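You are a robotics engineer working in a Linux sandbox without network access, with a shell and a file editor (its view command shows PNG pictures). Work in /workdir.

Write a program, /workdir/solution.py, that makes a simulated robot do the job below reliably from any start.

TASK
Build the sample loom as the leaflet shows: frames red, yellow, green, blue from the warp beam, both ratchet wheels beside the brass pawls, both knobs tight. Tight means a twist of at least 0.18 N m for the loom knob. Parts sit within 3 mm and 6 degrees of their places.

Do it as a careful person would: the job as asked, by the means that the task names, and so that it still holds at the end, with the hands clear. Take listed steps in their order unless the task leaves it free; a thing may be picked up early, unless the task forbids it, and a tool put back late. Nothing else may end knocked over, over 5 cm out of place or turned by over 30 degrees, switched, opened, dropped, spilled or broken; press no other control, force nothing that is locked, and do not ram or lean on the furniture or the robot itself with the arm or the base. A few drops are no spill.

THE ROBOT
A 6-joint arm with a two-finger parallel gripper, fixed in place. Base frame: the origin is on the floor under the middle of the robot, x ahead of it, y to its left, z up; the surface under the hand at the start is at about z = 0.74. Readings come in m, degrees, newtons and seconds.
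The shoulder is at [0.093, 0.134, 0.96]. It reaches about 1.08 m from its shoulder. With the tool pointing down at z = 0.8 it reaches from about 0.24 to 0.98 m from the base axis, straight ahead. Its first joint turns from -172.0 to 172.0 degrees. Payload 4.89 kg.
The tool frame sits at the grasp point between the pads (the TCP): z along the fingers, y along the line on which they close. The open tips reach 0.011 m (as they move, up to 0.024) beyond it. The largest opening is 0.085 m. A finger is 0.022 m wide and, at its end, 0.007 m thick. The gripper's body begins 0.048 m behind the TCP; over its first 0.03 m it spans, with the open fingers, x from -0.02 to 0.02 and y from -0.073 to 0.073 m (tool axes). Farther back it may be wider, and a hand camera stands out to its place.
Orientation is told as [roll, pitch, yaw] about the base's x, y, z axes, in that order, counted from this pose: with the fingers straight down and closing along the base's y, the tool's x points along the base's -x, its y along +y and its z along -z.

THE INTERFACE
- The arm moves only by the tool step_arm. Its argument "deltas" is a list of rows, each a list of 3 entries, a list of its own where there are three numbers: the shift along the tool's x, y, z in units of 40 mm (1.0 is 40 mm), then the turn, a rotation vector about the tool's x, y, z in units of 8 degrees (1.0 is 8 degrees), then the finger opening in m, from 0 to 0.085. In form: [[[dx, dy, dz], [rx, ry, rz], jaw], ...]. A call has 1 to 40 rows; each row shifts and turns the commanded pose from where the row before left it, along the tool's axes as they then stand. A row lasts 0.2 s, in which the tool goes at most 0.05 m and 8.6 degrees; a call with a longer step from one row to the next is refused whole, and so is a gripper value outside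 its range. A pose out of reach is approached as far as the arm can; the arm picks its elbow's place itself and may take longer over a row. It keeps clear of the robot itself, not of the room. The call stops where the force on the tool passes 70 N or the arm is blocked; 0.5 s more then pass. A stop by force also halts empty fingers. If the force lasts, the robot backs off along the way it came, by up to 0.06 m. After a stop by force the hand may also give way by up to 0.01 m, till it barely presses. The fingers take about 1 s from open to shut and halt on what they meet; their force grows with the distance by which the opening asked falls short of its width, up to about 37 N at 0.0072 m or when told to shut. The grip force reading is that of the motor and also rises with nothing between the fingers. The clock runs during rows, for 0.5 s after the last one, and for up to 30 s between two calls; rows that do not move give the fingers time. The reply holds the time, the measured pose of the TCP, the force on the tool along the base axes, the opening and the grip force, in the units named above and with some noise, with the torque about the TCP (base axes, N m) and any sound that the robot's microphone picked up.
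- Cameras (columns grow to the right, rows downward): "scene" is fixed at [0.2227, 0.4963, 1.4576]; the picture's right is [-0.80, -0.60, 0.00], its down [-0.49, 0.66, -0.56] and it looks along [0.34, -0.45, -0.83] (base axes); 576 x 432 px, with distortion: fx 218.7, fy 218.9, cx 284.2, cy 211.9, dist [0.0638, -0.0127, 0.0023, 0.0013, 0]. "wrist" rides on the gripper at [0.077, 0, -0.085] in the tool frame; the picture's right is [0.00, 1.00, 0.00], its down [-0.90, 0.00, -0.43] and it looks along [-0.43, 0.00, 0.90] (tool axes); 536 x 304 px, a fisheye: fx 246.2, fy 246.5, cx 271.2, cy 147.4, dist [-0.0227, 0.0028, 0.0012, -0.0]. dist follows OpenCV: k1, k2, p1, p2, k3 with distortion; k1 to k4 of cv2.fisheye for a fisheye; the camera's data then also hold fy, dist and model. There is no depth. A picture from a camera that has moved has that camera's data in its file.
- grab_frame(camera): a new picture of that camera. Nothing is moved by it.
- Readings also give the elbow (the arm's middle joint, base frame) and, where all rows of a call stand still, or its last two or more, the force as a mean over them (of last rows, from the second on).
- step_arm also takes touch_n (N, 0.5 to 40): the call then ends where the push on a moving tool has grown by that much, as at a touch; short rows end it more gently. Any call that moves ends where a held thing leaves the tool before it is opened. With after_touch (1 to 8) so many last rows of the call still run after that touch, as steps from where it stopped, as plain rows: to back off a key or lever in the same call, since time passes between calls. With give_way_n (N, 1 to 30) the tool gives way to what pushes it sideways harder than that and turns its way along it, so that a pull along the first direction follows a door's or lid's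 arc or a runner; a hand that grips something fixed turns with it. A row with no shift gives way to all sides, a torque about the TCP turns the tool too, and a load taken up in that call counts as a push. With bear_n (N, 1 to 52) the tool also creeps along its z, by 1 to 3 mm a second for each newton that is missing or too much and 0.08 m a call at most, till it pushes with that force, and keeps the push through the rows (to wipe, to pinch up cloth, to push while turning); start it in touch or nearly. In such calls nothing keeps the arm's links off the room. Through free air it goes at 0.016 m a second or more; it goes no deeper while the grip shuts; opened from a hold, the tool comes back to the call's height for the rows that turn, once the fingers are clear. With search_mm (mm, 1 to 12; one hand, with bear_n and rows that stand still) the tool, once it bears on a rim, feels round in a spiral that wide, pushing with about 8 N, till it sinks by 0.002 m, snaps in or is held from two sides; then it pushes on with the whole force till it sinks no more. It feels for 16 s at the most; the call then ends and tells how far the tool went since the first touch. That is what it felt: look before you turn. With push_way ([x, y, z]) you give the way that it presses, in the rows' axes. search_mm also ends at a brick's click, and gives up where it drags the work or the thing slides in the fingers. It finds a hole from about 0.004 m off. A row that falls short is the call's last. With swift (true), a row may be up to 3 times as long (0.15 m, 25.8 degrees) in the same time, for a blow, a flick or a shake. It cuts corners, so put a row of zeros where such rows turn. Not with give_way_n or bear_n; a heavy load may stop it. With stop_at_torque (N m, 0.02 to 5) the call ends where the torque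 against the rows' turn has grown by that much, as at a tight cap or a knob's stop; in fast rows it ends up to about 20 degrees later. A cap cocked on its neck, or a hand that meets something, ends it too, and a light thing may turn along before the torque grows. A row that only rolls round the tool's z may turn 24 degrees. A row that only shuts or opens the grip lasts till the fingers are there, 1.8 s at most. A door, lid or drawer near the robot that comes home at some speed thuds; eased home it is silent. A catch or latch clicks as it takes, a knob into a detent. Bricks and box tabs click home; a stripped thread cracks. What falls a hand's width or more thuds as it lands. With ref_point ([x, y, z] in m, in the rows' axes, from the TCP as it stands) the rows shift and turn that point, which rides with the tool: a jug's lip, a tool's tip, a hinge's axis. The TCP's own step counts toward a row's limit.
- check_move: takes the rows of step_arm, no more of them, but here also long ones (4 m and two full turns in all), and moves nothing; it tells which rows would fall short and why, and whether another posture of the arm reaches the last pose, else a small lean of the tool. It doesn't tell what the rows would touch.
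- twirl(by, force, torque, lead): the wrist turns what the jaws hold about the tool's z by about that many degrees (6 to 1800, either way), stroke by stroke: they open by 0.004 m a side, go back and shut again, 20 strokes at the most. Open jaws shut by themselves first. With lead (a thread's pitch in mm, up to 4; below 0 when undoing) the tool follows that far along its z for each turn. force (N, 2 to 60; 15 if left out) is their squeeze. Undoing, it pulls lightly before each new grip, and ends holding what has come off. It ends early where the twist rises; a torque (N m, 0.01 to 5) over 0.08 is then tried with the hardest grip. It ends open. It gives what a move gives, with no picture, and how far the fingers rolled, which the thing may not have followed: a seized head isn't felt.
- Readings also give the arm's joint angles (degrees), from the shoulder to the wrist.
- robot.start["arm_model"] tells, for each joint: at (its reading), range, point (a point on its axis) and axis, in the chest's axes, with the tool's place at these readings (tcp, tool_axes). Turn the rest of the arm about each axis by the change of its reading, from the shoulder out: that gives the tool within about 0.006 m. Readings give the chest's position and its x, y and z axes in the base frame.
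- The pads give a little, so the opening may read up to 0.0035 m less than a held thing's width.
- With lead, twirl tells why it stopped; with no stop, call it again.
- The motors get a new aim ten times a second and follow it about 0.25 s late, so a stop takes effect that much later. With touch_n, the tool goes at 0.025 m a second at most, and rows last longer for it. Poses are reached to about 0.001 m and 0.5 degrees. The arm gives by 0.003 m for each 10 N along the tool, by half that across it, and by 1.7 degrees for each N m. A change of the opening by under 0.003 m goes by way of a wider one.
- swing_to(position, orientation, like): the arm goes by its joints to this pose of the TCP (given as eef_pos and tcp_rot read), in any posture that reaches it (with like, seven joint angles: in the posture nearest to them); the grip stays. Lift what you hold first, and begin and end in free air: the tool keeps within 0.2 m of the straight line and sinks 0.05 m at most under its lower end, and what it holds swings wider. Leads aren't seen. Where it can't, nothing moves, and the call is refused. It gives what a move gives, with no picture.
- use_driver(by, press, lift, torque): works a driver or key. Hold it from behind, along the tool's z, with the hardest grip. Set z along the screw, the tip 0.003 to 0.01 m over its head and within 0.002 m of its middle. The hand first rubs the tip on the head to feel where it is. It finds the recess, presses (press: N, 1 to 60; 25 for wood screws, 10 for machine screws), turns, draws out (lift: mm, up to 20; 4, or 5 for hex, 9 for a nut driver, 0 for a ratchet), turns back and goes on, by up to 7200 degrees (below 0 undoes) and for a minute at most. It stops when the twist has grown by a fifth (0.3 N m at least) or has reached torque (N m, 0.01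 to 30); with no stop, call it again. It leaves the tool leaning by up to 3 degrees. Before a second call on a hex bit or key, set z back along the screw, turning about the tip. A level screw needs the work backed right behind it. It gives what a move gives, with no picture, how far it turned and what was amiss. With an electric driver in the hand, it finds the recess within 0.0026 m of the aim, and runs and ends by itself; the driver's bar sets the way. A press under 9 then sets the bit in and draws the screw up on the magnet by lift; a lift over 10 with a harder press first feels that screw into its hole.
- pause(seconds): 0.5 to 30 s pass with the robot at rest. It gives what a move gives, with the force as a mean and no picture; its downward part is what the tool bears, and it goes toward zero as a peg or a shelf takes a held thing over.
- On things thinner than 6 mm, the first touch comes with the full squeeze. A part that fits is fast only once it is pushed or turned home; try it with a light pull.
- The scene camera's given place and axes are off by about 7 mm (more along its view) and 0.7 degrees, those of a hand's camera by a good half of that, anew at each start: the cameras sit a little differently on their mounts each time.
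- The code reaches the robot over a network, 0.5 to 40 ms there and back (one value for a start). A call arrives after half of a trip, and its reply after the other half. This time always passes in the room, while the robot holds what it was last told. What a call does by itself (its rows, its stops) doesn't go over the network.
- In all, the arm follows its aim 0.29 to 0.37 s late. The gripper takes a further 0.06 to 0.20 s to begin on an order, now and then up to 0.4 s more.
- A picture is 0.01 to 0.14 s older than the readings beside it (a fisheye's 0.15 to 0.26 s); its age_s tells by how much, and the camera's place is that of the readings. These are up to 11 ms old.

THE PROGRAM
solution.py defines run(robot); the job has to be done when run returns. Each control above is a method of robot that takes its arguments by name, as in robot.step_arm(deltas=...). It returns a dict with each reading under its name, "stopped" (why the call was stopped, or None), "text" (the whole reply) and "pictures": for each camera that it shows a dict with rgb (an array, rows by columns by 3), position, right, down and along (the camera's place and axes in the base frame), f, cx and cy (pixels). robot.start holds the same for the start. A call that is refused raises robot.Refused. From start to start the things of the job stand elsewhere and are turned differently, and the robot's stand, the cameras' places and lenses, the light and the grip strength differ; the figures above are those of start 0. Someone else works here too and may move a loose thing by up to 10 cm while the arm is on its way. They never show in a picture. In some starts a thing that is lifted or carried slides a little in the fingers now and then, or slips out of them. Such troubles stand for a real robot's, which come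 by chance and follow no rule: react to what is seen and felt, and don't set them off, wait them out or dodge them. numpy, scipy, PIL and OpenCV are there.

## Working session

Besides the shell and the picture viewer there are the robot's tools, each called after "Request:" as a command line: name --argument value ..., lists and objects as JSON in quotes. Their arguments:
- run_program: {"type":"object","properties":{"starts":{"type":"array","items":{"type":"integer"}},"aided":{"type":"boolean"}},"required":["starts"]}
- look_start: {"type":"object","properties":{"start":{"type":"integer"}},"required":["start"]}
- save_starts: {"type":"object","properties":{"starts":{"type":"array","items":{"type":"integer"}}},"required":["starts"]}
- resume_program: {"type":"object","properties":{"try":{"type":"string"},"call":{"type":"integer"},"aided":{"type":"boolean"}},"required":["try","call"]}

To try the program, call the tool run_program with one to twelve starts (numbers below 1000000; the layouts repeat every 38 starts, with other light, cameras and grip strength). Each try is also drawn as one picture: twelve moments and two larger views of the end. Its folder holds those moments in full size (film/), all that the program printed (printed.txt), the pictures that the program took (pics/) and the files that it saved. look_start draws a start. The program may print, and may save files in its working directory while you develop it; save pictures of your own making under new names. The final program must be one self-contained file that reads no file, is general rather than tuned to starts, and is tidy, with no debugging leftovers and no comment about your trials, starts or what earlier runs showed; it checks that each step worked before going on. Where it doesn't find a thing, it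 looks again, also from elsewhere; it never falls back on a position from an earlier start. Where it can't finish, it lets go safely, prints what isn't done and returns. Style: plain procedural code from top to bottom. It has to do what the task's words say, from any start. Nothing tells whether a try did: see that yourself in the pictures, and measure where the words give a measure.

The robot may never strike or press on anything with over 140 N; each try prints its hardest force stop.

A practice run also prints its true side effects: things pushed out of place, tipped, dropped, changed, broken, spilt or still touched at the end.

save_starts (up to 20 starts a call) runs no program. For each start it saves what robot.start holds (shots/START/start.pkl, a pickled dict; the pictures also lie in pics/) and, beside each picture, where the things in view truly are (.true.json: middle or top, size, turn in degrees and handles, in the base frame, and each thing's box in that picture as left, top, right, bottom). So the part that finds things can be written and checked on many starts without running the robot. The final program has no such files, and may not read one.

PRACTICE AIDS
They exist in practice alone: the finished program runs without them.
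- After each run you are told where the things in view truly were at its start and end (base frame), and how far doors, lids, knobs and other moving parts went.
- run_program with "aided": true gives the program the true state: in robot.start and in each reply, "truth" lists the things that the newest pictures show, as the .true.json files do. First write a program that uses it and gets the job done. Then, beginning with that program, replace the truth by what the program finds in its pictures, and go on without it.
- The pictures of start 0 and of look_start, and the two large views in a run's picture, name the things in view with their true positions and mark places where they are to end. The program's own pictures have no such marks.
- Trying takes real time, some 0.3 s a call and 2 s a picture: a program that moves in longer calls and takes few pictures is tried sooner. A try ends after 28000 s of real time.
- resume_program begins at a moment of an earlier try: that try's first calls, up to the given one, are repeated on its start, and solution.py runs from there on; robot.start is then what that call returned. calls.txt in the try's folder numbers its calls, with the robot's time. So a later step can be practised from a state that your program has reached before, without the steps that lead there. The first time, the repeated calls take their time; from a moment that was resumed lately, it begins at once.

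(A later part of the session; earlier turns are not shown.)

```bash
cd /workdir; cat src/c_vision.py src/d_find.py
```

```text
# ---------------------------------------------------------------- pictures

def tip_reach(gap):
    """How far the finger tips reach beyond the TCP at this opening."""
    return np.sqrt(0.0571 ** 2 - (gap / 2 - 0.0049) ** 2) - 0.0325


def camera_pose(raw):
    pose = shift(*raw["position"])
    pose[:3, :3] = Rotation.from_matrix(np.stack([raw["right"], raw["down"], raw["along"]], axis=1)).as_matrix()
    return pose


def to_pixels(lens, points):
    """Where points in the camera's frame show in the fisheye picture."""
    radius = np.hypot(points[..., 0], points[..., 1]) + 1e-12
    angle = np.arctan2(radius, points[..., 2])
    square, k = angle * angle, lens.dist
    scale = angle * (1 + square * (k[0] + square * (k[1] + square * (k[2] + square * k[3])))) / radius
    return points[..., :2] * scale[..., None] * lens.focal + lens.centre


def eye(picture):
    """The camera's true pose: the given one, corrected by the calibration of its mount."""
    return picture.given @ picture.lens.correction


def project(picture, points):
    return to_pixels(picture.lens, carry(inverse(eye(picture)), points))


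def sample(image, pixels):
    flat = np.ascontiguousarray(pixels.reshape(-1, pixels.shape[-2], 2), np.float32)
    values = cv2.remap(image, flat, None, cv2.INTER_LINEAR)
    return values.reshape(pixels.shape[:-1] + image.shape[2:])


def free_view(lens, gap, shape):
    """1 where the picture shows the room, 0 on the fingers and outside the lens's circle."""
    free = np.zeros(shape, np.uint8)
    cv2.circle(free, (shape[1] // 2, shape[0] // 2), shape[1] // 2 - 8, 1, -1)
    free[:2] = free[-24:] = 0
    tip, pad = tip_reach(gap), gap / 2
    slices = [(0.011, pad, pad + 0.0075, tip), (0.011, pad, pad + 0.008, tip - 0.03),
              (0.0145, pad, pad + 0.027, tip - 0.034), (0.02, pad, pad + 0.034, tip - 0.05),
              (0.02, 0.0, pad + 0.034, -0.048), (0.02, 0.0, 0.075, -0.07)]
    hand, to_camera = np.zeros(shape, np.uint8), inverse(lens.mount @ lens.correction)
    for side in (1, -1):
        for pair in zip(slices, slices[1:]):
            corners = [(x, side * y, z) for half, inner, outer, z in pair for x in (half, -half) for y in (inner, outer)]
            pixels = to_pixels(lens, carry(to_camera, corners))
            cv2.fillConvexPoly(hand, cv2.convexHull(pixels.round().astype(np.int32)), 1)
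    free[cv2.dilate(hand, np.ones((lens.margin, lens.margin), np.uint8)) > 0] = 0
    slot = [(-0.011, side * (pad - 0.0008), z) for side in (1, -1) for z in (tip, -0.033)]
    if pad > 0.002 and lens.margin < 10:
        cv2.fillConvexPoly(free, cv2.convexHull(to_pixels(lens, carry(to_camera, slot)).round().astype(np.int32)), 1)
    return free.astype(np.float32)


def table_grey(seen):
    """The commonest of these colours that a grey table may have."""
    few = seen[::25]
    crowd = (np.abs(few[:, None] - few) < [0.03, 0.03, 0.3]).all(axis=2).mean(axis=1)
    oddness = (((few - [0.03, -0.1, 4.95]) / [0.05, 0.06, 0.25]) ** 2).sum(axis=1) / 2
    grey = few[(np.log(crowd) - oddness).argmax()]
    for _ in range(2):
        grey = np.median(seen[(np.abs(seen - grey) < [0.04, 0.04, 0.6]).all(axis=1)], axis=0)
    return grey


def prepare(lens, raw, gap):
    """A picture with its colours counted from the table's grey."""
    rgb = cv2.GaussianBlur(raw["rgb"].astype(np.float32), (0, 0), 0.6)
    logs = np.log(rgb + 4)
    colours = np.dstack([logs[..., 0] - logs[..., 1], logs[..., 2] - logs[..., 1], logs[..., 1]])
    free = free_view(lens, gap, rgb.shape[:2])
    seen = colours[::3, ::3][free[::3, ::3] > 0]
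    if len(lens.greys) < 9:
        lens.greys.append(table_grey(seen))
    grey = np.median(lens.greys, axis=0)
    near = (np.abs(seen - grey) < [0.04, 0.04, 0.6]).all(axis=1)
    if near.mean() > 0.03:
        grey[2] = (grey[2] + np.median(seen[near, 2])) / 2
    given = camera_pose(raw)
    return SimpleNamespace(lens=lens, rgb=rgb, colours=(colours - grey).astype(np.float32), free=free,
                           given=given, tool=given @ inverse(lens.mount))


def likeness(colours, index):
    """From 0 to 1, how much these colours look like the listed colour with this index."""
    distance = (((colours - COLOUR_MEAN[index]) / COLOUR_SPREAD[index]) ** 2).sum(axis=-1)
    return 1 / (1 + (distance / 2.5) ** 2)


# ---------------------------------------------------------------- fitting models to pictures

def cast(solids, origin, rays):
    """For each ray: the distance to the first solid, its colour and a number for the face that is hit."""
    depth = np.full(len(rays), np.inf)
    colour, face = np.zeros(len(rays), int), np.full(len(rays), -1)
    rays = np.where(np.abs(rays) < 1e-9, 1e-9, rays).T.copy()
    for solid in solids:
        one, other = (solid.low - origin)[:, None] / rays, (solid.high - origin)[:, None] / rays
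        enter, leave = np.minimum(one, other), np.maximum(one, other)
        if solid.axis >= 0:
            across = [axis for axis in range(3) if axis != solid.axis]
            offset = (origin - (solid.low + solid.high) / 2)[across]
            radius = (solid.high - solid.low)[across[0]] / 2
            a, b = (rays[across] ** 2).sum(axis=0), offset @ rays[across]
            square = b * b - a * (offset @ offset - radius ** 2)
            root = np.where(square > 0, np.sqrt(np.abs(square)), -1.0)
            enter[across], leave[across] = (-b - root) / a, (-b + root) / a
        near = enter.max(axis=0)
        hit = (near < leave.min(axis=0)) & (near > 0) & (near < depth)
        depth[hit], colour[hit], face[hit] = near[hit], solid.colour, enter[:, hit].argmax(axis=0)
    return depth, colour, face


def outlines(shape, origin):
    """The model's edge points, with those along which its cylinders turn away from this viewpoint."""
    points, tangents = [shape.points], [shape.tangents]
    for solid in shape.solids:
        if solid.axis >= 0:
            middle, half = (solid.low + solid.high) / 2, (solid.high - solid.low) / 2
            axis, radius = np.eye(3)[solid.axis], half[(solid.axis + 1) % 3]
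            outward = (origin - middle) * (1 - axis)
            cosine = radius / (np.linalg.norm(outward) + 1e-9)
            if cosine < 1:
                count = max(2, round(2 * half[solid.axis] / shape.spacing))
                line = middle + ((np.arange(count) + 0.5) / count * 2 - 1)[:, None] * axis * half
                for sine in np.sqrt(1 - cosine ** 2) * np.array([1, -1]):
                    points.append(line + radius * (cosine * unit(outward) + sine * np.cross(axis, unit(outward))))
                    tangents.append(np.tile(axis, (count, 1)))
    return np.vstack(points), np.vstack(tangents)


def visible_edges(picture, shape, pose, blockers=(), creases=True):
    """The edge points that this picture should show, with the colours on their two sides."""
    to_camera = inverse(eye(picture)) @ pose
    origin = inverse(to_camera)[:3, 3]
    points, tangents = outlines(shape, origin)
    sight = points - origin
    distance = np.linalg.norm(sight, axis=1)
    across = np.cross(tangents, unit(sight))
    keep = np.linalg.norm(across, axis=1) > 0.05
    across = unit(across) * distance[:, None] / picture.lens.focal[0]
    for pixels in (-3, 3):
        keep &= sample(picture.free, to_pixels(picture.lens, carry(to_camera, points + pixels * across))) > 0.99
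    points, tangents, sight, distance, across = (values[keep] for values in (points, tangents, sight, distance, across))
    rays = np.vstack([unit(sight + pixels * across) for pixels in (0, -0.3, 0.3, -2, 2)])
    depth, colour, face = (part.reshape(5, -1) for part in cast(shape.solids, origin, rays))
    depth = np.minimum(depth, 9.0)
    keep = depth[0] > distance - 0.7 * MM
    keep &= (colour[1] != colour[2]) | ((face[1] != face[2]) | (np.abs(depth[1] - depth[2]) > 5 * MM)) & creases
    for near, far in ((1, 3), (2, 4)):
        keep &= (colour[near] == colour[far]) & ((face[near] == face[far]) | (not creases))
    for other, other_pose in blockers:
        change = inverse(other_pose) @ pose
        blocked = cast(other.solids, carry(change, origin), rays @ change[:3, :3].T)[0].reshape(5, -1)
        keep &= (blocked > distance - 2 * MM).all(axis=0)
    return SimpleNamespace(points=points[keep], tangents=tangents[keep], across=across[keep], sides=colour[1:3, keep])


def match_edges(picture, edges, pose, reach):
    """Looks across each edge point, up to reach pixels far, for the step in colour that suits it."""
    to_camera = inverse(eye(picture)) @ pose
    pixels, ahead, aside = (to_pixels(picture.lens, carry(to_camera, edges.points + step))
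                            for step in (0, edges.tangents * 1e-4, edges.across))
    along = unit(ahead - pixels)
    normal = along[:, ::-1] * [1, -1]
    normal *= np.sign(((aside - pixels) * normal).sum(axis=1))[:, None]
    steps = np.arange(-2 * reach - 5, 2 * reach + 6) / 2
    line = pixels[:, None] + steps[None, :, None] * normal[:, None]
    rgb, colours = (sum(sample(image, line + k * along[:, None]) for k in (-1, 0, 1)) / 3
                    for image in (picture.rgb, picture.colours))
    free = sample(picture.free, line) > 0.99
    slope = np.linalg.norm(rgb[:, 2:] - rgb[:, :-2], axis=2)
    left, here, right = slope[:, 3:-5], slope[:, 4:-4], slope[:, 5:-3]
    contrast = np.linalg.norm((colours[:, 8:-2] - colours[:, 2:-8]) * [2.5, 2.5, 1], axis=2)
    score = contrast / (contrast + 0.25) * ((here >= left) & (here > right) & free[:, 10:] & free[:, :-10])
    first, second = edges.sides[0][:, None], edges.sides[1][:, None]
    before, after = colours[:, :-10], colours[:, 10:]
    score *= (0.1 + 0.9 * likeness(before, first)) * (0.1 + 0.9 * likeness(after, second))
    score *= 1 - 0.5 * np.where(first == 0, likeness(before, second), np.where(second == 0, likeness(after, first), 0))
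    best = (score / (1 + (steps[5:-5] / reach) ** 2)).argmax(axis=1)
    left, here, right, score = (values[np.arange(len(best)), best] for values in (left, here, right, score))
    offset = steps[5:-5][best] + np.clip(0.25 * (right - left) / (2 * here - left - right + 1e-6), -0.5, 0.5)
    return SimpleNamespace(points=edges.points, normal=normal, offset=offset, score=score,
                           target=((pixels * normal).sum(axis=1) + offset))


def misfit(lens, to_camera, match):
    return (to_pixels(lens, carry(to_camera, match.points)) * match.normal).sum(axis=1) - match.target


def fit(pictures, shape, pose, sigma, reaches, blockers=(), mount_sigma=None, pivot=np.eye(4), creases=True):
    """Moves the pose till the model's edges lie on those in the pictures.

    sigma is how far the pose may be from the given one, in mm and degrees along the axes of the pivot, a frame
    in the model. With mount_sigma the camera's mount is calibrated too. Returns the pose and, from 0 to 1, how well
    the pictures bear it out.
    """
    lens, first = pictures[0].lens, pose
    sigma = np.r_[sigma, mount_sigma] if mount_sigma else np.array(sigma)
    sigma = sigma * np.resize([MM] * 3 + [DEG] * 3, len(sigma))
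    nudges = [pivot @ twist(step) @ inverse(pivot) for step in np.eye(6) * 1e-5]
    quality = 0.0
    for reach in reaches:
        views = [(picture, visible_edges(picture, shape, pose, blockers, creases)) for picture in pictures]
        views = [(picture, match_edges(picture, edges, pose, reach)) for picture, edges in views if len(edges.points)]
        scores = np.concatenate([[]] + [match.score for _, match in views])
        if len(scores) < 8:
            return pose, 0.0
        for scale in np.array([0.6, 0.35, 0.2, 0.2]) * max(reach, 2.5):
            errors, slopes = [], []
            for picture, match in views:
                to_camera = inverse(eye(picture)) @ pose
                moved = [to_camera @ nudge for nudge in nudges]
                moved += [inverse(nudge) @ to_camera for nudge in nudges if mount_sigma]
                errors.append(misfit(lens, to_camera, match))
                slopes.append(np.stack([misfit(lens, other, match) - errors[-1] for other in moved], axis=1) / 1e-5)
            errors, slopes = np.concatenate(errors), np.vstack(slopes)
            weights = scores / (1 + (errors / scale) ** 2) ** 2 / scale ** 2 * 0.5
            away = np.r_[untwist(inverse(first @ pivot) @ pose @ pivot), untwist(lens.correction)][:len(sigma)]
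            step = -np.linalg.solve(slopes.T @ (slopes * weights[:, None]) + np.diag(sigma ** -2),
                                    slopes.T @ (errors * weights) + away / sigma ** 2)
            pose = pose @ pivot @ twist(step[:6]) @ inverse(pivot)
            if mount_sigma:
                lens.correction = lens.correction @ twist(step[6:])
        quality = np.mean(np.minimum(scores / 0.4, 1) / (1 + (errors / 0.9) ** 4))
    return pose, float(quality)


# ---------------------------------------------------------------- finding things

FLAT = (20, 20, 0.02, 0.01, 0.01, 10)
LOOSE = (15, 15, 10, 12, 12, 12)
MAP_CELL = 0.004
SCATTER = np.random.default_rng(0).uniform(-0.8, 0.8, (60, 3))


def grid_points(frame, size, cell):
    """The world points of a grid in the frame's x-y plane, around its origin."""
    x, y = np.meshgrid(*[(np.arange(round(side / cell)) - round(side / cell) // 2) * cell for side in size])
    return carry(frame, np.dstack([x, y, 0 * x]))


def open_view(picture, blockers):
    """1 where neither the fingers nor these things hide the room."""
    free = picture.free.copy()
    for shape, pose in blockers:
        for solid in shape.solids:
            inside = ((shape.points > solid.low - 1e-6) & (shape.points < solid.high + 1e-6)).all(axis=1)
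            seen = carry(inverse(eye(picture)) @ pose, shape.points[inside])
            seen = seen[unit(seen)[:, 2] > 0.2]
            if len(seen) > 2:
                cv2.fillConvexPoly(free, cv2.convexHull(to_pixels(picture.lens, seen).round().astype(np.int32)), 0)
    return free


def top_view(pictures, images, points, blockers=()):
    """The images, one for each picture, laid on these points and averaged; close views count most."""
    total, weights = 0, 0
    for picture, image in zip(pictures, images):
        pixels = project(picture, points)
        sight = eye(picture)[:3, 3] - points
        weight = sample(open_view(picture, blockers), pixels) * (0.3 / np.linalg.norm(sight, axis=-1)) ** 5
        total, weights = total + weight * sample(image, pixels), weights + weight
    return (total / (weights + 1e-9)).astype(np.float32), weights > 1e-4


def likely_poses(pictures, colour, size, frame, span, cell, count, blockers=(), rim=0.008):
    """The poses in the frame's level plane at which a patch of this colour and size stands out best."""
    points = grid_points(frame, span, cell)
    like, _ = top_view(pictures, [likeness(picture.colours, colour) for picture in pictures], points, blockers)
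    half = int((np.hypot(size[0], size[1]) / 2 + rim) / cell) + 1
    y, x = np.mgrid[-half:half + 1, -half:half + 1] * cell
    best, best_yaw = np.full(like.shape, -1.0), np.zeros(like.shape)
    for yaw in np.arange(0, 180, 3.0) if size[0] != size[1] else [0.0]:
        u, v = x * np.cos(yaw * DEG) + y * np.sin(yaw * DEG), y * np.cos(yaw * DEG) - x * np.sin(yaw * DEG)
        outside = np.maximum(np.abs(u) - size[0] / 2, np.abs(v) - size[1] / 2)
        if size[0] == size[1]:
            outside = np.hypot(u, v) - size[0] / 2
        inner, ring = outside < 0, (outside > cell / 2) & (outside < rim + cell / 2)
        score = cv2.filter2D(like, -1, (inner / inner.sum() - ring / ring.sum()).astype(np.float32),
                             borderType=cv2.BORDER_REPLICATE)
        best_yaw[score > best] = yaw
        best = np.maximum(best, score)
    poses = []
    while len(poses) < count and best.max() > 0.08:
        row, column = np.unravel_index(best.argmax(), best.shape)
        poses.append(shift(*points[row, column]) @ turn("z", heading(frame[:3, 0]) + best_yaw[row, column]))
        x, y, _ = np.moveaxis(carry(inverse(poses[-1]), points), -1, 0)
        best[(np.abs(x) < max(size[0] / 3, 0.02)) & (np.abs(y) < max(size[1] / 2, 0.012))] = -1
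    return poses


def tumbled_poses(pictures, item, middle, blockers, count):
    """The poses near this point, however the part lies, at which it best fills what all pictures show in its colour."""
    cell, random = 0.004, np.random.default_rng(0)
    points = np.stack([grid_points(shift(*middle[:2], TABLE_Z + z), (0.44, 0.44), cell) for z in np.arange(-0.006, 0.18, cell)])
    room, views = 1.0, 0
    for picture in pictures:
        pixels = project(picture, points)
        seen = sample(open_view(picture, blockers), pixels) > 0.99
        room, views = np.minimum(room, np.where(seen, sample(likeness(picture.colours, item.colour), pixels), 1)), views + seen
    room = (room * np.minimum(views / 2, 1) ** 2).astype(np.float32)
    probes = random.uniform(item.shape.low - 0.012, item.shape.high + 0.012, (4000, 3))
    distance = distance_to(item.shape, probes)
    inside = (distance < -0.002) & (distance_to(model([s for s in item.shape.solids if s.colour == item.colour], 50), probes) < 0)
    probes = np.vstack([probes[inside][:48], probes[(distance > 0.005) & (distance < 0.011)][:48]])
    seeds = points.reshape(-1, 3)[random.choice(room.size, 4096, p=(room.ravel() + 1e-6) ** 2 / ((room + 1e-6) ** 2).sum())]
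    spins = Rotation.random(len(seeds), random).as_matrix()
    places = seeds - np.einsum("nij,nj->ni", spins, probes[random.integers(48, size=len(seeds))])
    for blur, rounds in ((2.0, 8), (2.0, 12), (1.5, 16), (1.2, 24), (0.8, 40), (0.6, 60)):
        volume, best = ndimage.gaussian_filter(room, blur), np.full(len(places), -np.inf)
        volume[:2] = -1
        for size in np.r_[0, random.uniform(0.2, 1.5, rounds) * blur]:
            new_places = places + random.normal(0, 0.003 * size, places.shape)
            new_spins = spins @ Rotation.from_rotvec(random.normal(0, 5 * DEG * size, places.shape)).as_matrix()
            cells = ((probes @ new_spins.transpose(0, 2, 1) + new_places[:, None] - points[0, 0, 0]) / cell + 0.5).astype(int)
            values = volume[tuple(np.clip(cells[..., ::-1], 0, np.array(room.shape) - 1).T)]
            score = values[:48].mean(axis=0) - 0.7 * np.maximum(values[48:], 0).mean(axis=0)
            better = score > best
            places[better], spins[better], best[better] = new_places[better], new_spins[better], score[better]
        order = np.argsort(-best)[:len(best) // 2]
        places, spins = places[order], spins[order]
    poses = []
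    for place, spin in zip(places, spins):
        pose = np.block([[spin, place[:, None]], [0, 0, 0, 1]])
        if all(np.abs(distance_to(item.shape, carry(inverse(other) @ pose, probes[:48]))).mean() > 0.006 for other in poses):
            poses.append(pose)
    return poses[:count]


def best_fit(pictures, shape, poses, sigma, reaches, blockers=()):
    fits = [fit(pictures, shape, pose, sigma, reaches, blockers) for pose in poses]
    return max(fits, key=lambda result: result[1], default=(None, 0.0))


def find_loom(pictures, middle, span, blockers=()):
    """The loom's pose and how well the pictures bear it out."""
    spots = likely_poses(pictures, COLOUR_NAMES.index("wood"), (0.31, 0.175), shift(*middle[:2], TABLE_Z + 0.05),
                         (span, span), 0.006, 2, rim=0.03)
    poses = [spot @ shift(z=-0.05) @ turn("z", flip + off) for spot in spots for flip in (0, 180) for off in (-7, 7)]
    return best_fit(pictures, LOOM, poses, (40, 40, 0.02, 0.01, 0.01, 20), (20, 14, 10, 6, 3), blockers)


def find_bench(pictures, middle):
    """The bench's frame: origin in the middle of its front edge, y towards its back."""
    images = [likeness(picture.colours, COLOUR_NAMES.index("table")) for picture in pictures]
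    cell, best = 0.004, (-1, None)
    frame = shift(middle[0], middle[1], TABLE_Z) @ turn("z", heading(middle) - 90)
    like, seen = top_view(pictures, images, grid_points(frame, (1.6, 1.6), cell))
    for yaw in np.arange(-60, 60, 0.5):
        spin = cv2.getRotationMatrix2D((200, 200), yaw, 1)
        rows, known = (cv2.warpAffine(image, spin, (400, 400))[80:200] for image in (like, seen.astype(np.float32)))
        step = ((rows[3:] - rows[:-3]) * known[3:] * known[:-3]).sum(axis=1)
        if step.max() > best[0]:
            best = step.max(), frame @ turn("z", yaw) @ shift(y=(step.argmax() + 81.5 - 200) * cell)
    frame = best[1]
    points = grid_points(frame @ shift(y=0.25), (2.4, 0.46), cell)
    slopes = []
    for picture in pictures:
        pixels = project(picture, points)
        light, free = sample(picture.colours[..., 2].copy(), pixels), sample(picture.free, pixels)
        weight = (free[:, 3:] * free[:, :-3] > 0.99) / np.linalg.norm(eye(picture)[:3, 3] - points, axis=-1)[:, 3:] ** 4
        slopes.append((np.clip(light[:, 3:] - light[:, :-3], -0.3, 0.3) * weight, weight))
    slope = np.median(sum(s for s, _ in slopes) / (sum(w for _, w in slopes) + 1e-9), axis=0)
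    apart = round(BENCH_LENGTH / cell)
    start = (slope[:-apart] - slope[apart:]).argmax()
    return frame @ shift((start + 1.5 - points.shape[1] // 2) * cell + BENCH_LENGTH / 2)


def find_leaflet(pictures, bench, blockers):
    """The pose of the leaflet's sheet, or None."""
    x, y = np.meshgrid(np.linspace(-0.2, 0.2, 9), (0.008, 0.05, 0.1))
    inner = np.c_[x.ravel(), y.ravel(), 0 * x.ravel()]
    outer = np.array([(x, -0.015, 0) for x in np.linspace(-0.2, 0.2, 9)]
                     + [(x, y, 0) for x in (-0.23, 0.23) for y in (0.01, 0.05, 0.1)])
    marks = carry(turn("x", LEAFLET_SLOPE), np.vstack([inner, outer]))
    feet = grid_points(bench @ shift(y=0.5), (0.9, 0.4), 0.012).reshape(-1, 1, 3)
    images = [np.clip(picture.colours[..., 2], 0, 0.6) for picture in pictures]
    best = -1, None
    for yaw in np.arange(-30, 31, 4):
        spin = (bench @ turn("z", yaw))[:3, :3]
        light, _ = top_view(pictures, images, feet + marks @ spin.T)
        score = light[:, :len(inner)].mean(axis=1) - light[:, len(inner):].mean(axis=1)
        if score.max() > best[0]:
            best = score.max(), shift(*feet[score.argmax(), 0] - bench[:3, 3]) @ bench @ turn("z", yaw)
    pose, quality = fit(pictures, LEAFLET, best[1] @ turn("x", LEAFLET_SLOPE), (15, 8, 15, 1, 3, 3), (12, 8, 4), blockers)
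    return pose if quality > 0.15 else None


def map_bare_table(pictures, bench):
    """A map of the bench: its points, and for each how far around it the table is bare."""
    points = grid_points(bench @ shift(y=BENCH_DEPTH / 2), (BENCH_LENGTH, BENCH_DEPTH), MAP_CELL)
    like, seen = top_view(pictures, [likeness(p.colours, COLOUR_NAMES.index("table")) for p in pictures], points)
    bare = np.pad((cv2.medianBlur(like, 5) > 0.5) & seen, 1).astype(np.uint8)
    return points, cv2.distanceTransform(bare, cv2.DIST_L2, 5)[1:-1, 1:-1] * MAP_CELL


def surface_match(pictures, shape, pose, blockers):
    """From 0 to 1, how well the pictures show the model's main colour where it stands."""
    values = []
    for picture in pictures:
        origin = carry(inverse(pose), eye(picture)[:3, 3])
        rays = unit(np.vstack([(s.low + s.high + (s.high - s.low) * SCATTER) / 2 for s in shape.solids]) - origin)
        depth, colour, _ = cast(shape.solids, origin, rays)
        keep = np.isfinite(depth) & (colour == shape.solids[0].colour)
        if keep.any():
            pixels = project(picture, carry(pose, origin + rays[keep] * depth[keep, None]))
            like = likeness(sample(picture.colours, pixels), colour[keep])
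            values.append(like[sample(open_view(picture, blockers), pixels) > 0.99])
    values = np.concatenate([[]] + values)
    return float(values.mean()) if len(values) > 5 else 0.0


def clearest(pictures, point, count, blockers):
    """The nearest pictures that show this point."""
    showing = [p for p in pictures if sample(open_view(p, blockers), project(p, [point]))[0] > 0.99]
    return sorted(showing, key=lambda picture: np.linalg.norm(eye(picture)[:3, 3] - point))[:count]


def judge(pictures, item, pose, reaches, blockers):
    """The part's pose fitted from this one, and how well its edges and colours show there.

    A slight lean is hard to see, so the part counts as level unless a lean fits clearly better.
    """
    pose, quality = fit(pictures, item.shape, pose, LOOSE, reaches, blockers)
    _, frame, rest = stances(item, pose)[0]
    long = half_sizes(item, rest)[0] > 0.045
    along = frame[:3, 0] * [1, 1, long]
    level = shift(*frame[:3, 3]) @ turn("z", heading(along)) @ turn("y", angle_between(along, UP) - 90)
    if item.kind != "roller" and angle_between(level[:3, 2], frame[:3, 2]) < 15:
        sigma = np.r_[LOOSE[:3], np.array([0.05, 12 if long else 0.05, 12]) @ np.abs(rest[:3, :3])]
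        other = fit(pictures, item.shape, level @ rest, sigma, reaches[-3:], blockers)
        pose, quality = other if other[1] > quality - 0.05 else (pose, quality)
    turns, frame, rest = stances(item, pose)[0]
    pose = frame @ rest if turns else frame
    return pose, quality * np.sqrt(surface_match(pictures, item.shape, pose, blockers))


def find_part(pictures, item, bench, blockers):
    """The poses on the bench at which the pictures may show this part, each with its quality.

    A part that has strayed may have fallen over.
    """
    results = []
    for _, rest in item.rests[:1] + item.rests[4:5] * (item.strayed_to is not None):
        half = half_sizes(item, rest)
        rise = 0 if item.kind == "roller" else half[2]
        height = (0.026 if item.kind == "roller" else 0.013 if half[2] > 0.03 else 0.006) + 2 * rise
        for spot in likely_poses(pictures, item.colour, 2 * half, bench @ shift(0, BENCH_DEPTH / 2 - 0.01, height),
                                 (BENCH_LENGTH, BENCH_DEPTH + 0.02), 0.0025, 10, blockers):
            near = clearest(pictures, spot[:3, 3], 3, blockers)
            results += [judge(near, item, raised(spot, -rise) @ turn("z", flip) @ rest, (8, 5, 3, 2), blockers)
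                        for flip in ((0, 180) if item.kind == "roller" else (0,)) if near]
    return results
```

```bash
cd /workdir; cat src/e_motion.py src/f_survey.py
```

```text
# ---------------------------------------------------------------- room for the arm

DOWN = turn("y", 180)
OPEN = 0.085
STRETCH_RANGE = 0.23, 0.812
WRIST_RANGE = 168
SHOULDER_LIMIT = -108
TABLE = model([box((-2000, 2000), (-2000, 2000), (-500, 0), "table")], 2000)
WALLS = model([box((side * 665, side * 2000), (-2000, 2000), (-500, 2000), "any") for side in (1, -1)], 2000)
NO_LOAD = np.zeros((0, 3))
BUMP = model([box((-12, 12), (-5, 5), (-30, 0), "any")], 20)


class Setback(Exception):
    """A step did not work; the text says how."""


def arm_for(job, tools):
    """For each tool pose: the first and last joint angles and the three corners of the wrist."""
    wrist = tools[:, :3, 3] - 0.242 * tools[:, :3, 2]
    x, y = (wrist - job.shoulder)[:, :2].T
    first = np.arctan2(y, x) - np.arcsin(0.134 / np.maximum(np.hypot(x, y), 0.134))
    side = np.c_[-np.sin(first), np.cos(first), 0 * first]
    back = unit(np.cross(side, tools[:, :3, 2]))
    last = np.arctan2(-(back * tools[:, :3, 1]).sum(axis=1), (back * tools[:, :3, 0]).sum(axis=1))
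    corners = np.stack([wrist, wrist + 0.1 * back, wrist + 0.1 * back - 0.134 * side], axis=1)
    return first / DEG, last / DEG, corners


def overreach(job, tools):
    """For each tool pose, how far it lies beyond what the arm can do; below 0 within."""
    first, last, corners = arm_for(job, np.asarray(tools))
    stretch = np.linalg.norm(corners[:, 2] - job.shoulder, axis=1)
    return np.max([STRETCH_RANGE[0] - stretch, stretch - STRETCH_RANGE[1], (np.abs(last) - WRIST_RANGE) * MM,
                   (SHOULDER_LIMIT - first) * MM], axis=0)


def hand_balls(gap):
    """Balls (x, y, z, radius) in the tool's frame that cover the hand and its camera, with some air."""
    tip, pad = tip_reach(gap), gap / 2
    balls = [(0, 0, z, 0.046) for z in np.arange(-0.095, -0.25, -0.025)]
    balls += [(0.085, y, -0.1, 0.03) for y in (-0.008, 0.008)] + [(0.05, 0, -0.11, 0.028), (-0.04, 0, -0.11, 0.022)]
    for side in (1, -1):
        balls += [(x, side * (pad + 0.0036), tip - back, 0.0036)
                  for x in (-0.0075, 0, 0.0075) for back in (0.0036, 0.011, 0.019, 0.027)]
        for x in (-0.005, 0.005):
            balls += [(x, side * (pad + 0.014), tip - 0.046, 0.015), (x, side * (0.04 + 0.2 * gap), -0.06, 0.019),
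                      (x, side * 0.015, -0.068, 0.02)]
    return np.array(balls)


def assembly(job, but=None):
    """The shapes and poses of the loom and of the parts that are in it."""
    return [(LOOM, job.loom)] + [(item.shape, job.loom @ item.place) for item in job.parts
                                 if item.done and item is not but]


def obstacles(job, but):
    """The shapes and poses of all that the arm is known to have around it."""
    things = [(TABLE, shift(z=TABLE_Z)), (WALLS, job.bench), (LEAFLET, job.leaflet)] + assembly(job) + job.bumps
    things += [(item.shape, item.pose) for item in job.parts if not (item.done or item is but or item is job.held)]
    return [(shape, pose) for shape, pose in things if pose is not None]


def hand_and_load(tools, gap, load):
    """The centres and radii of balls that cover the hand, and these points of its load, at each tool pose."""
    balls = np.vstack([hand_balls(gap), np.c_[load, np.zeros(len(load))]])
    return np.einsum("nij,bj->nbi", tools[:, :3, :3], balls[:, :3]) + tools[:, None, :3, 3], balls[:, 3]


def clearance(job, tools, gap, but=None, load=NO_LOAD, leeway=0.0):
    """For each tool pose, the least distance from the arm, and its load, to anything; -1 out of reach."""
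    tools = np.asarray(tools)
    centres, radii = hand_and_load(tools, gap, load)
    centres, radii = np.concatenate([centres, arm_for(job, tools)[2]], axis=1), np.r_[radii, [0.075] * 3]
    least = np.full(centres.shape[:2], 0.05)
    for shape, pose in obstacles(job, but):
        points = carry(inverse(pose), centres)
        near = (np.maximum(shape.low - points, points - shape.high).max(axis=2) - radii) < least
        if near.any():
            distance = distance_to(shape, points[near]) - np.broadcast_to(radii, near.shape)[near]
            least[near] = np.minimum(least[near], distance)
    return np.where(overreach(job, tools) <= leeway, least.min(axis=1), -1)


# ---------------------------------------------------------------- moving

def take_reading(job, reading):
    job.reading, job.gap = reading, reading["finger_gap"]
    job.tool = shift(*reading["eef_pos"]) @ turn("xyz", reading["tcp_rot"]) @ DOWN


def lean_and_yaw(tool):
    """The tool's orientation as a turn about the vertical followed by a lean."""
    lean = unit(np.cross(tool[:3, 2], UP)) * angle_between(-UP, tool[:3, 2]) * DEG
    return lean, heading(-(twist(np.r_[0, 0, 0, -lean]) @ tool)[:3, 0])


def line(job, start, goal, step):
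    """The poses after start on a straight way to goal; the hand turns the way that the wrist allows."""
    (lean, yaw), (last_lean, last_yaw) = lean_and_yaw(start), lean_and_yaw(goal)
    first, last, _ = arm_for(job, np.array([start, goal]))
    spin = wrap(last_yaw - yaw)
    spin += 360 * round((first[1] - first[0] - last[1] + last[0] - spin) / 360)
    way = goal[:3, 3] - start[:3, 3]
    count = int(max(np.linalg.norm(way) / step, (abs(spin) + np.linalg.norm(last_lean - lean) / DEG) / 8)) + 1
    return [twist(np.r_[start[:3, 3] + share * way, lean + share * (last_lean - lean)]) @ turn("z", yaw + share * spin)
            @ DOWN for share in np.arange(1, count + 1) / count]


def follow(job, poses, **options):
    """Moves through the poses and tells whether it got through with no stop.

    The joints stick a little, so the aim is drawn part of the way to where the tool truly is.
    """
    steps = [untwist(inverse(a) @ b) for a, b in zip([job.aim] + poses, poses + poses[-1:])]
    rows = [[(step[:3] / 0.04).tolist(), (step[3:] / (8 * DEG)).tolist(), job.jaw] for step in steps]
    for first in range(0, len(rows), 40):
        take_reading(job, job.robot.step_arm(deltas=rows[first:first + 40], **options))
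        job.aim = job.tool
        if job.held and job.gap < job.width - 0.006:
            job.held.pose, job.held.strayed_to = None, carry(job.tool, job.grip[:3, 3])
            job.held = None
            raise Setback("it slipped out of the fingers")
        if job.reading["stopped"]:
            return False
    for _ in range(3):
        lag = untwist(inverse(poses[-1]) @ job.tool)
        if np.linalg.norm(lag[:3]) < 0.008 and np.linalg.norm(lag[3:]) < 3 * DEG:
            job.aim = poses[-1] @ twist(lag * 0.25)
            return True
        take_reading(job, job.robot.pause(seconds=0.5))
    job.aim = job.tool
    raise Setback("the arm does not get there")


def move(job, goal, step=0.02, **options):
    return follow(job, line(job, job.aim, goal, step), **options)


def feel_towards(job, goal, step, force):
    """Goes to the goal unless it meets this force twice at one spot."""
    before = None
    while not move(job, goal, step, touch_n=force):
        if before is not None and np.linalg.norm(job.tool[:3, 3] - before) < 1.2 * MM:
            return False
        before = job.tool[:3, 3]
    return True


def set_jaw(job, opening):
    job.jaw = float(np.clip(opening, 0, OPEN))
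    take_reading(job, job.robot.step_arm(deltas=[[[0, 0, 0], [0, 0, 0], job.jaw]]))


def load_points(job):
    """Points of the held part, in the tool's frame."""
    return carry(job.grip, job.held.shape.points[::7]) if job.held else NO_LOAD


def clear_route(job, goal):
    """The corners of the lowest way to the goal that is clear: up and towards the robot, across, and down."""
    routes = [[goal]]
    for height, pull in product((0.92, 0.96, 1.0, 1.05, 1.1), (0, 0.025, 0.06, 0.15)):
        routes.append([shift(*pull * unit(job.shoulder - end[:3, 3]) * [1, 1, 0] + UP * max(height - end[2, 3], 0)) @ end
                       for end in (job.tool, goal)] + [goal])
    gap, load = job.width if job.held else job.jaw, load_points(job)
    leeway = max(overreach(job, [job.tool, goal]).max() + MM, 0)
    ends = clearance(job, [job.tool, goal], gap, load=load, leeway=leeway)
    best = -np.inf, None
    for route in routes:
        poses = [pose for a, b in zip([job.tool] + route, route) for pose in line(job, a, b, 0.012)]
        places = np.array([pose[:3, 3] for pose in poses])
        wanted = np.minimum(0.03, np.minimum(*[room - 0.002 + 0.3 * np.linalg.norm(places - end[:3, 3], axis=1)
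                                               for room, end in zip(ends, (job.tool, goal))]))
        room = clearance(job, poses, gap, load=load, leeway=leeway)
        spare = (room - wanted).min()
        if spare >= 0:
            return route
        if spare > best[0] and room.min() > min(ends.min(), 0.005) - 0.003:
            best = spare, route
    if best[1] is None:
        raise Setback("there is no clear way")
    return best[1]


def travel(job, goal):
    poses, start = [], job.aim
    for corner in clear_route(job, goal):
        poses += line(job, start, corner, 0.03 if job.held else 0.04) + [corner]
        start = corner
    if not follow(job, poses):
        raise Setback("the arm was stopped on its way: " + job.reading["stopped"])


def settle(job, goal, point, tolerance):
    """Goes to the goal, then shifts the hand till this point of the tool's frame is right across the fingers."""
    move(job, goal, 0.008)
    for _ in range(3):
        miss = carry(goal, point) - carry(job.tool, point)
        miss -= goal[:3, 2] * (miss @ goal[:3, 2])
        if np.linalg.norm(miss) < tolerance:
            break
        move(job, shift(*miss * 0.8) @ job.aim)


def photo(job):
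    raw = job.robot.grab_frame(camera="wrist")["pictures"]["wrist"]
    return prepare(job.lens, raw, job.gap)


def picture_from(job, tools, least_room):
    """A list with a picture from the first of these poses that has room, or an empty one."""
    room = np.minimum(clearance(job, tools, OPEN), least_room + 0.015)
    if room.max() < least_room:
        return []
    travel(job, tools[room.argmax()])
    return [photo(job)]


# ---------------------------------------------------------------- looking round

GOOD_FIT = 0.42
MOUNT_SIGMA = (5, 5, 8, 0.6, 0.6, 0.6)


def looking_down(place, yaw, tilt):
    return shift(*place) @ turn("z", yaw) @ turn("y", tilt) @ DOWN


def look_for_loom(job):
    """Finds the loom from high up, from further places if need be."""
    for bearing in (-25, -45, -5):
        place = carry(turn("z", bearing), (0.53, 0, 1.12))
        move(job, looking_down(place, bearing, 10), 0.04)
        pose, quality = find_loom([photo(job)], place, 1.5)
        if quality > 0.4:
            return pose
    raise Setback("the loom is not to be seen")


def calibrate(job):
    """Looks at the loom from four sides, which gives its exact pose and the camera's exact mount."""
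    middle = job.loom[:3, 3] * [1, 1, 0] + UP * 0.98
    bearing = heading(middle) - 14
    first = (heading(job.loom[:3, 0]) - bearing + 160) % 90 - 160 + bearing
    pictures = []
    for yaw, tilt in zip(first + 90 * np.arange(4), (0, 14, 0, 14)):
        move(job, looking_down(middle + carry(turn("z", yaw), (0.02, 0, 0)), yaw, tilt), 0.04)
        pictures.append(photo(job))
    results = []
    for depth in (0, -0.007, 0.007):
        job.lens.correction = shift(z=depth)
        pose, quality = fit(pictures, LOOM, job.loom, FLAT, (18, 12, 12, 8, 5, 3, 2), mount_sigma=MOUNT_SIGMA)
        results.append((quality, pose, job.lens.correction))
    quality, job.loom, job.lens.correction = max(results, key=lambda result: result[0])
    if quality < 0.35:
        raise Setback("the loom does not show clearly")
    return pictures


def survey(job):
    """Pictures of the bench from above."""
    pictures = []
    for distance, aside in ((0.70, 22), (0.48, 30), (0.48, 0), (0.48, -22), (0.48, -44), (0.70, -32), (0.70, -12)):
        yaw = max(heading(job.loom[:3, 3]) + aside, -79)
        pictures += picture_from(job, [looking_down(carry(turn("z", yaw), (distance, 0, 1.08)), yaw, 5)], 0.02)
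    return pictures


def survey_the_back(job):
    """Pictures of the back of the bench, which the fingers hide from above."""
    pictures = []
    for along in (0.38, 0.1, -0.25):
        pictures += picture_from(job, [job.bench @ looking_down((along, depth, 0.34), 90, -22)
                                       for depth in (0.2, 0.12, 0.04, -0.04, -0.12)], 0.02)
    return pictures


def look_at(job, point, spin, distance):
    """A list with a picture of the table around this point, with the hand turned by about this spin."""
    spot = shift(*point[:2], TABLE_Z) @ turn("z", heading(point))
    return picture_from(job, [spot @ turn("yx", (-back, aside)) @ turn("z", spin * share) @ shift(-0.03, 0, distance) @ DOWN
                              for back in (0, 12, 25, 40) for aside in (0, 20, -20) for share in (1, 0.6)], 0.01)


def overlaps(pose, other):
    """Whether a part at this pose would be the other part over again."""
    parallel = other.kind == "knob" or abs(pose[:3, 0] @ other.pose[:3, 0]) > 0.95
    return parallel and (np.abs(carry(inverse(other.pose), pose[:3, 3])) < other.half + 0.003).all()


def is_taken(job, item, pose):
    """Whether another part is known to lie at this pose."""
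    return any(overlaps(pose, other) for other in job.parts if other is not item and other.pose is not None)


def backdrop(job):
    """What may hide a loose part, or be mistaken for one."""
    return [(LOOM_BULK, job.loom)] + assembly(job)[1:] + [(LEAFLET, job.leaflet)] * (job.leaflet is not None)


def sort_out(job, pictures):
    """Finds the loose parts in the survey's pictures; where two claim one spot, the better fit has it.

    Returns all the claims, the best first.
    """
    found, claims = {}, []
    for item in job.parts:
        if not item.done:
            if id(item.shape) not in found:
                found[id(item.shape)] = find_part(pictures, item, job.bench, backdrop(job))
            item.pose = None
            claims += [(quality, item, pose) for pose, quality in found[id(item.shape)] if quality > 0.12]
    claims.sort(key=lambda claim: -claim[0])
    for _, item, pose in claims:
        if item.pose is None and not is_taken(job, item, pose):
            item.pose = pose
    return claims


def get_bearings(job):
    """Finds the loom, the bench, the leaflet and the loose parts."""
    job.lens.correction, job.lens.margin = np.eye(4), 19
    job.loom = look_for_loom(job)
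    close = calibrate(job)
    job.lens.margin = 7
    pictures = survey(job)
    job.loom, _ = fit(close + pictures, LOOM, job.loom, FLAT, (3, 2, 2), mount_sigma=MOUNT_SIGMA)
    job.bench = find_bench(pictures, job.loom[:3, 3])
    pictures += survey_the_back(job)
    job.leaflet = find_leaflet(pictures, job.bench, [(LOOM_BULK, job.loom)])
    job.bare = map_bare_table(pictures, job.bench)
    sort_out(job, pictures)
```

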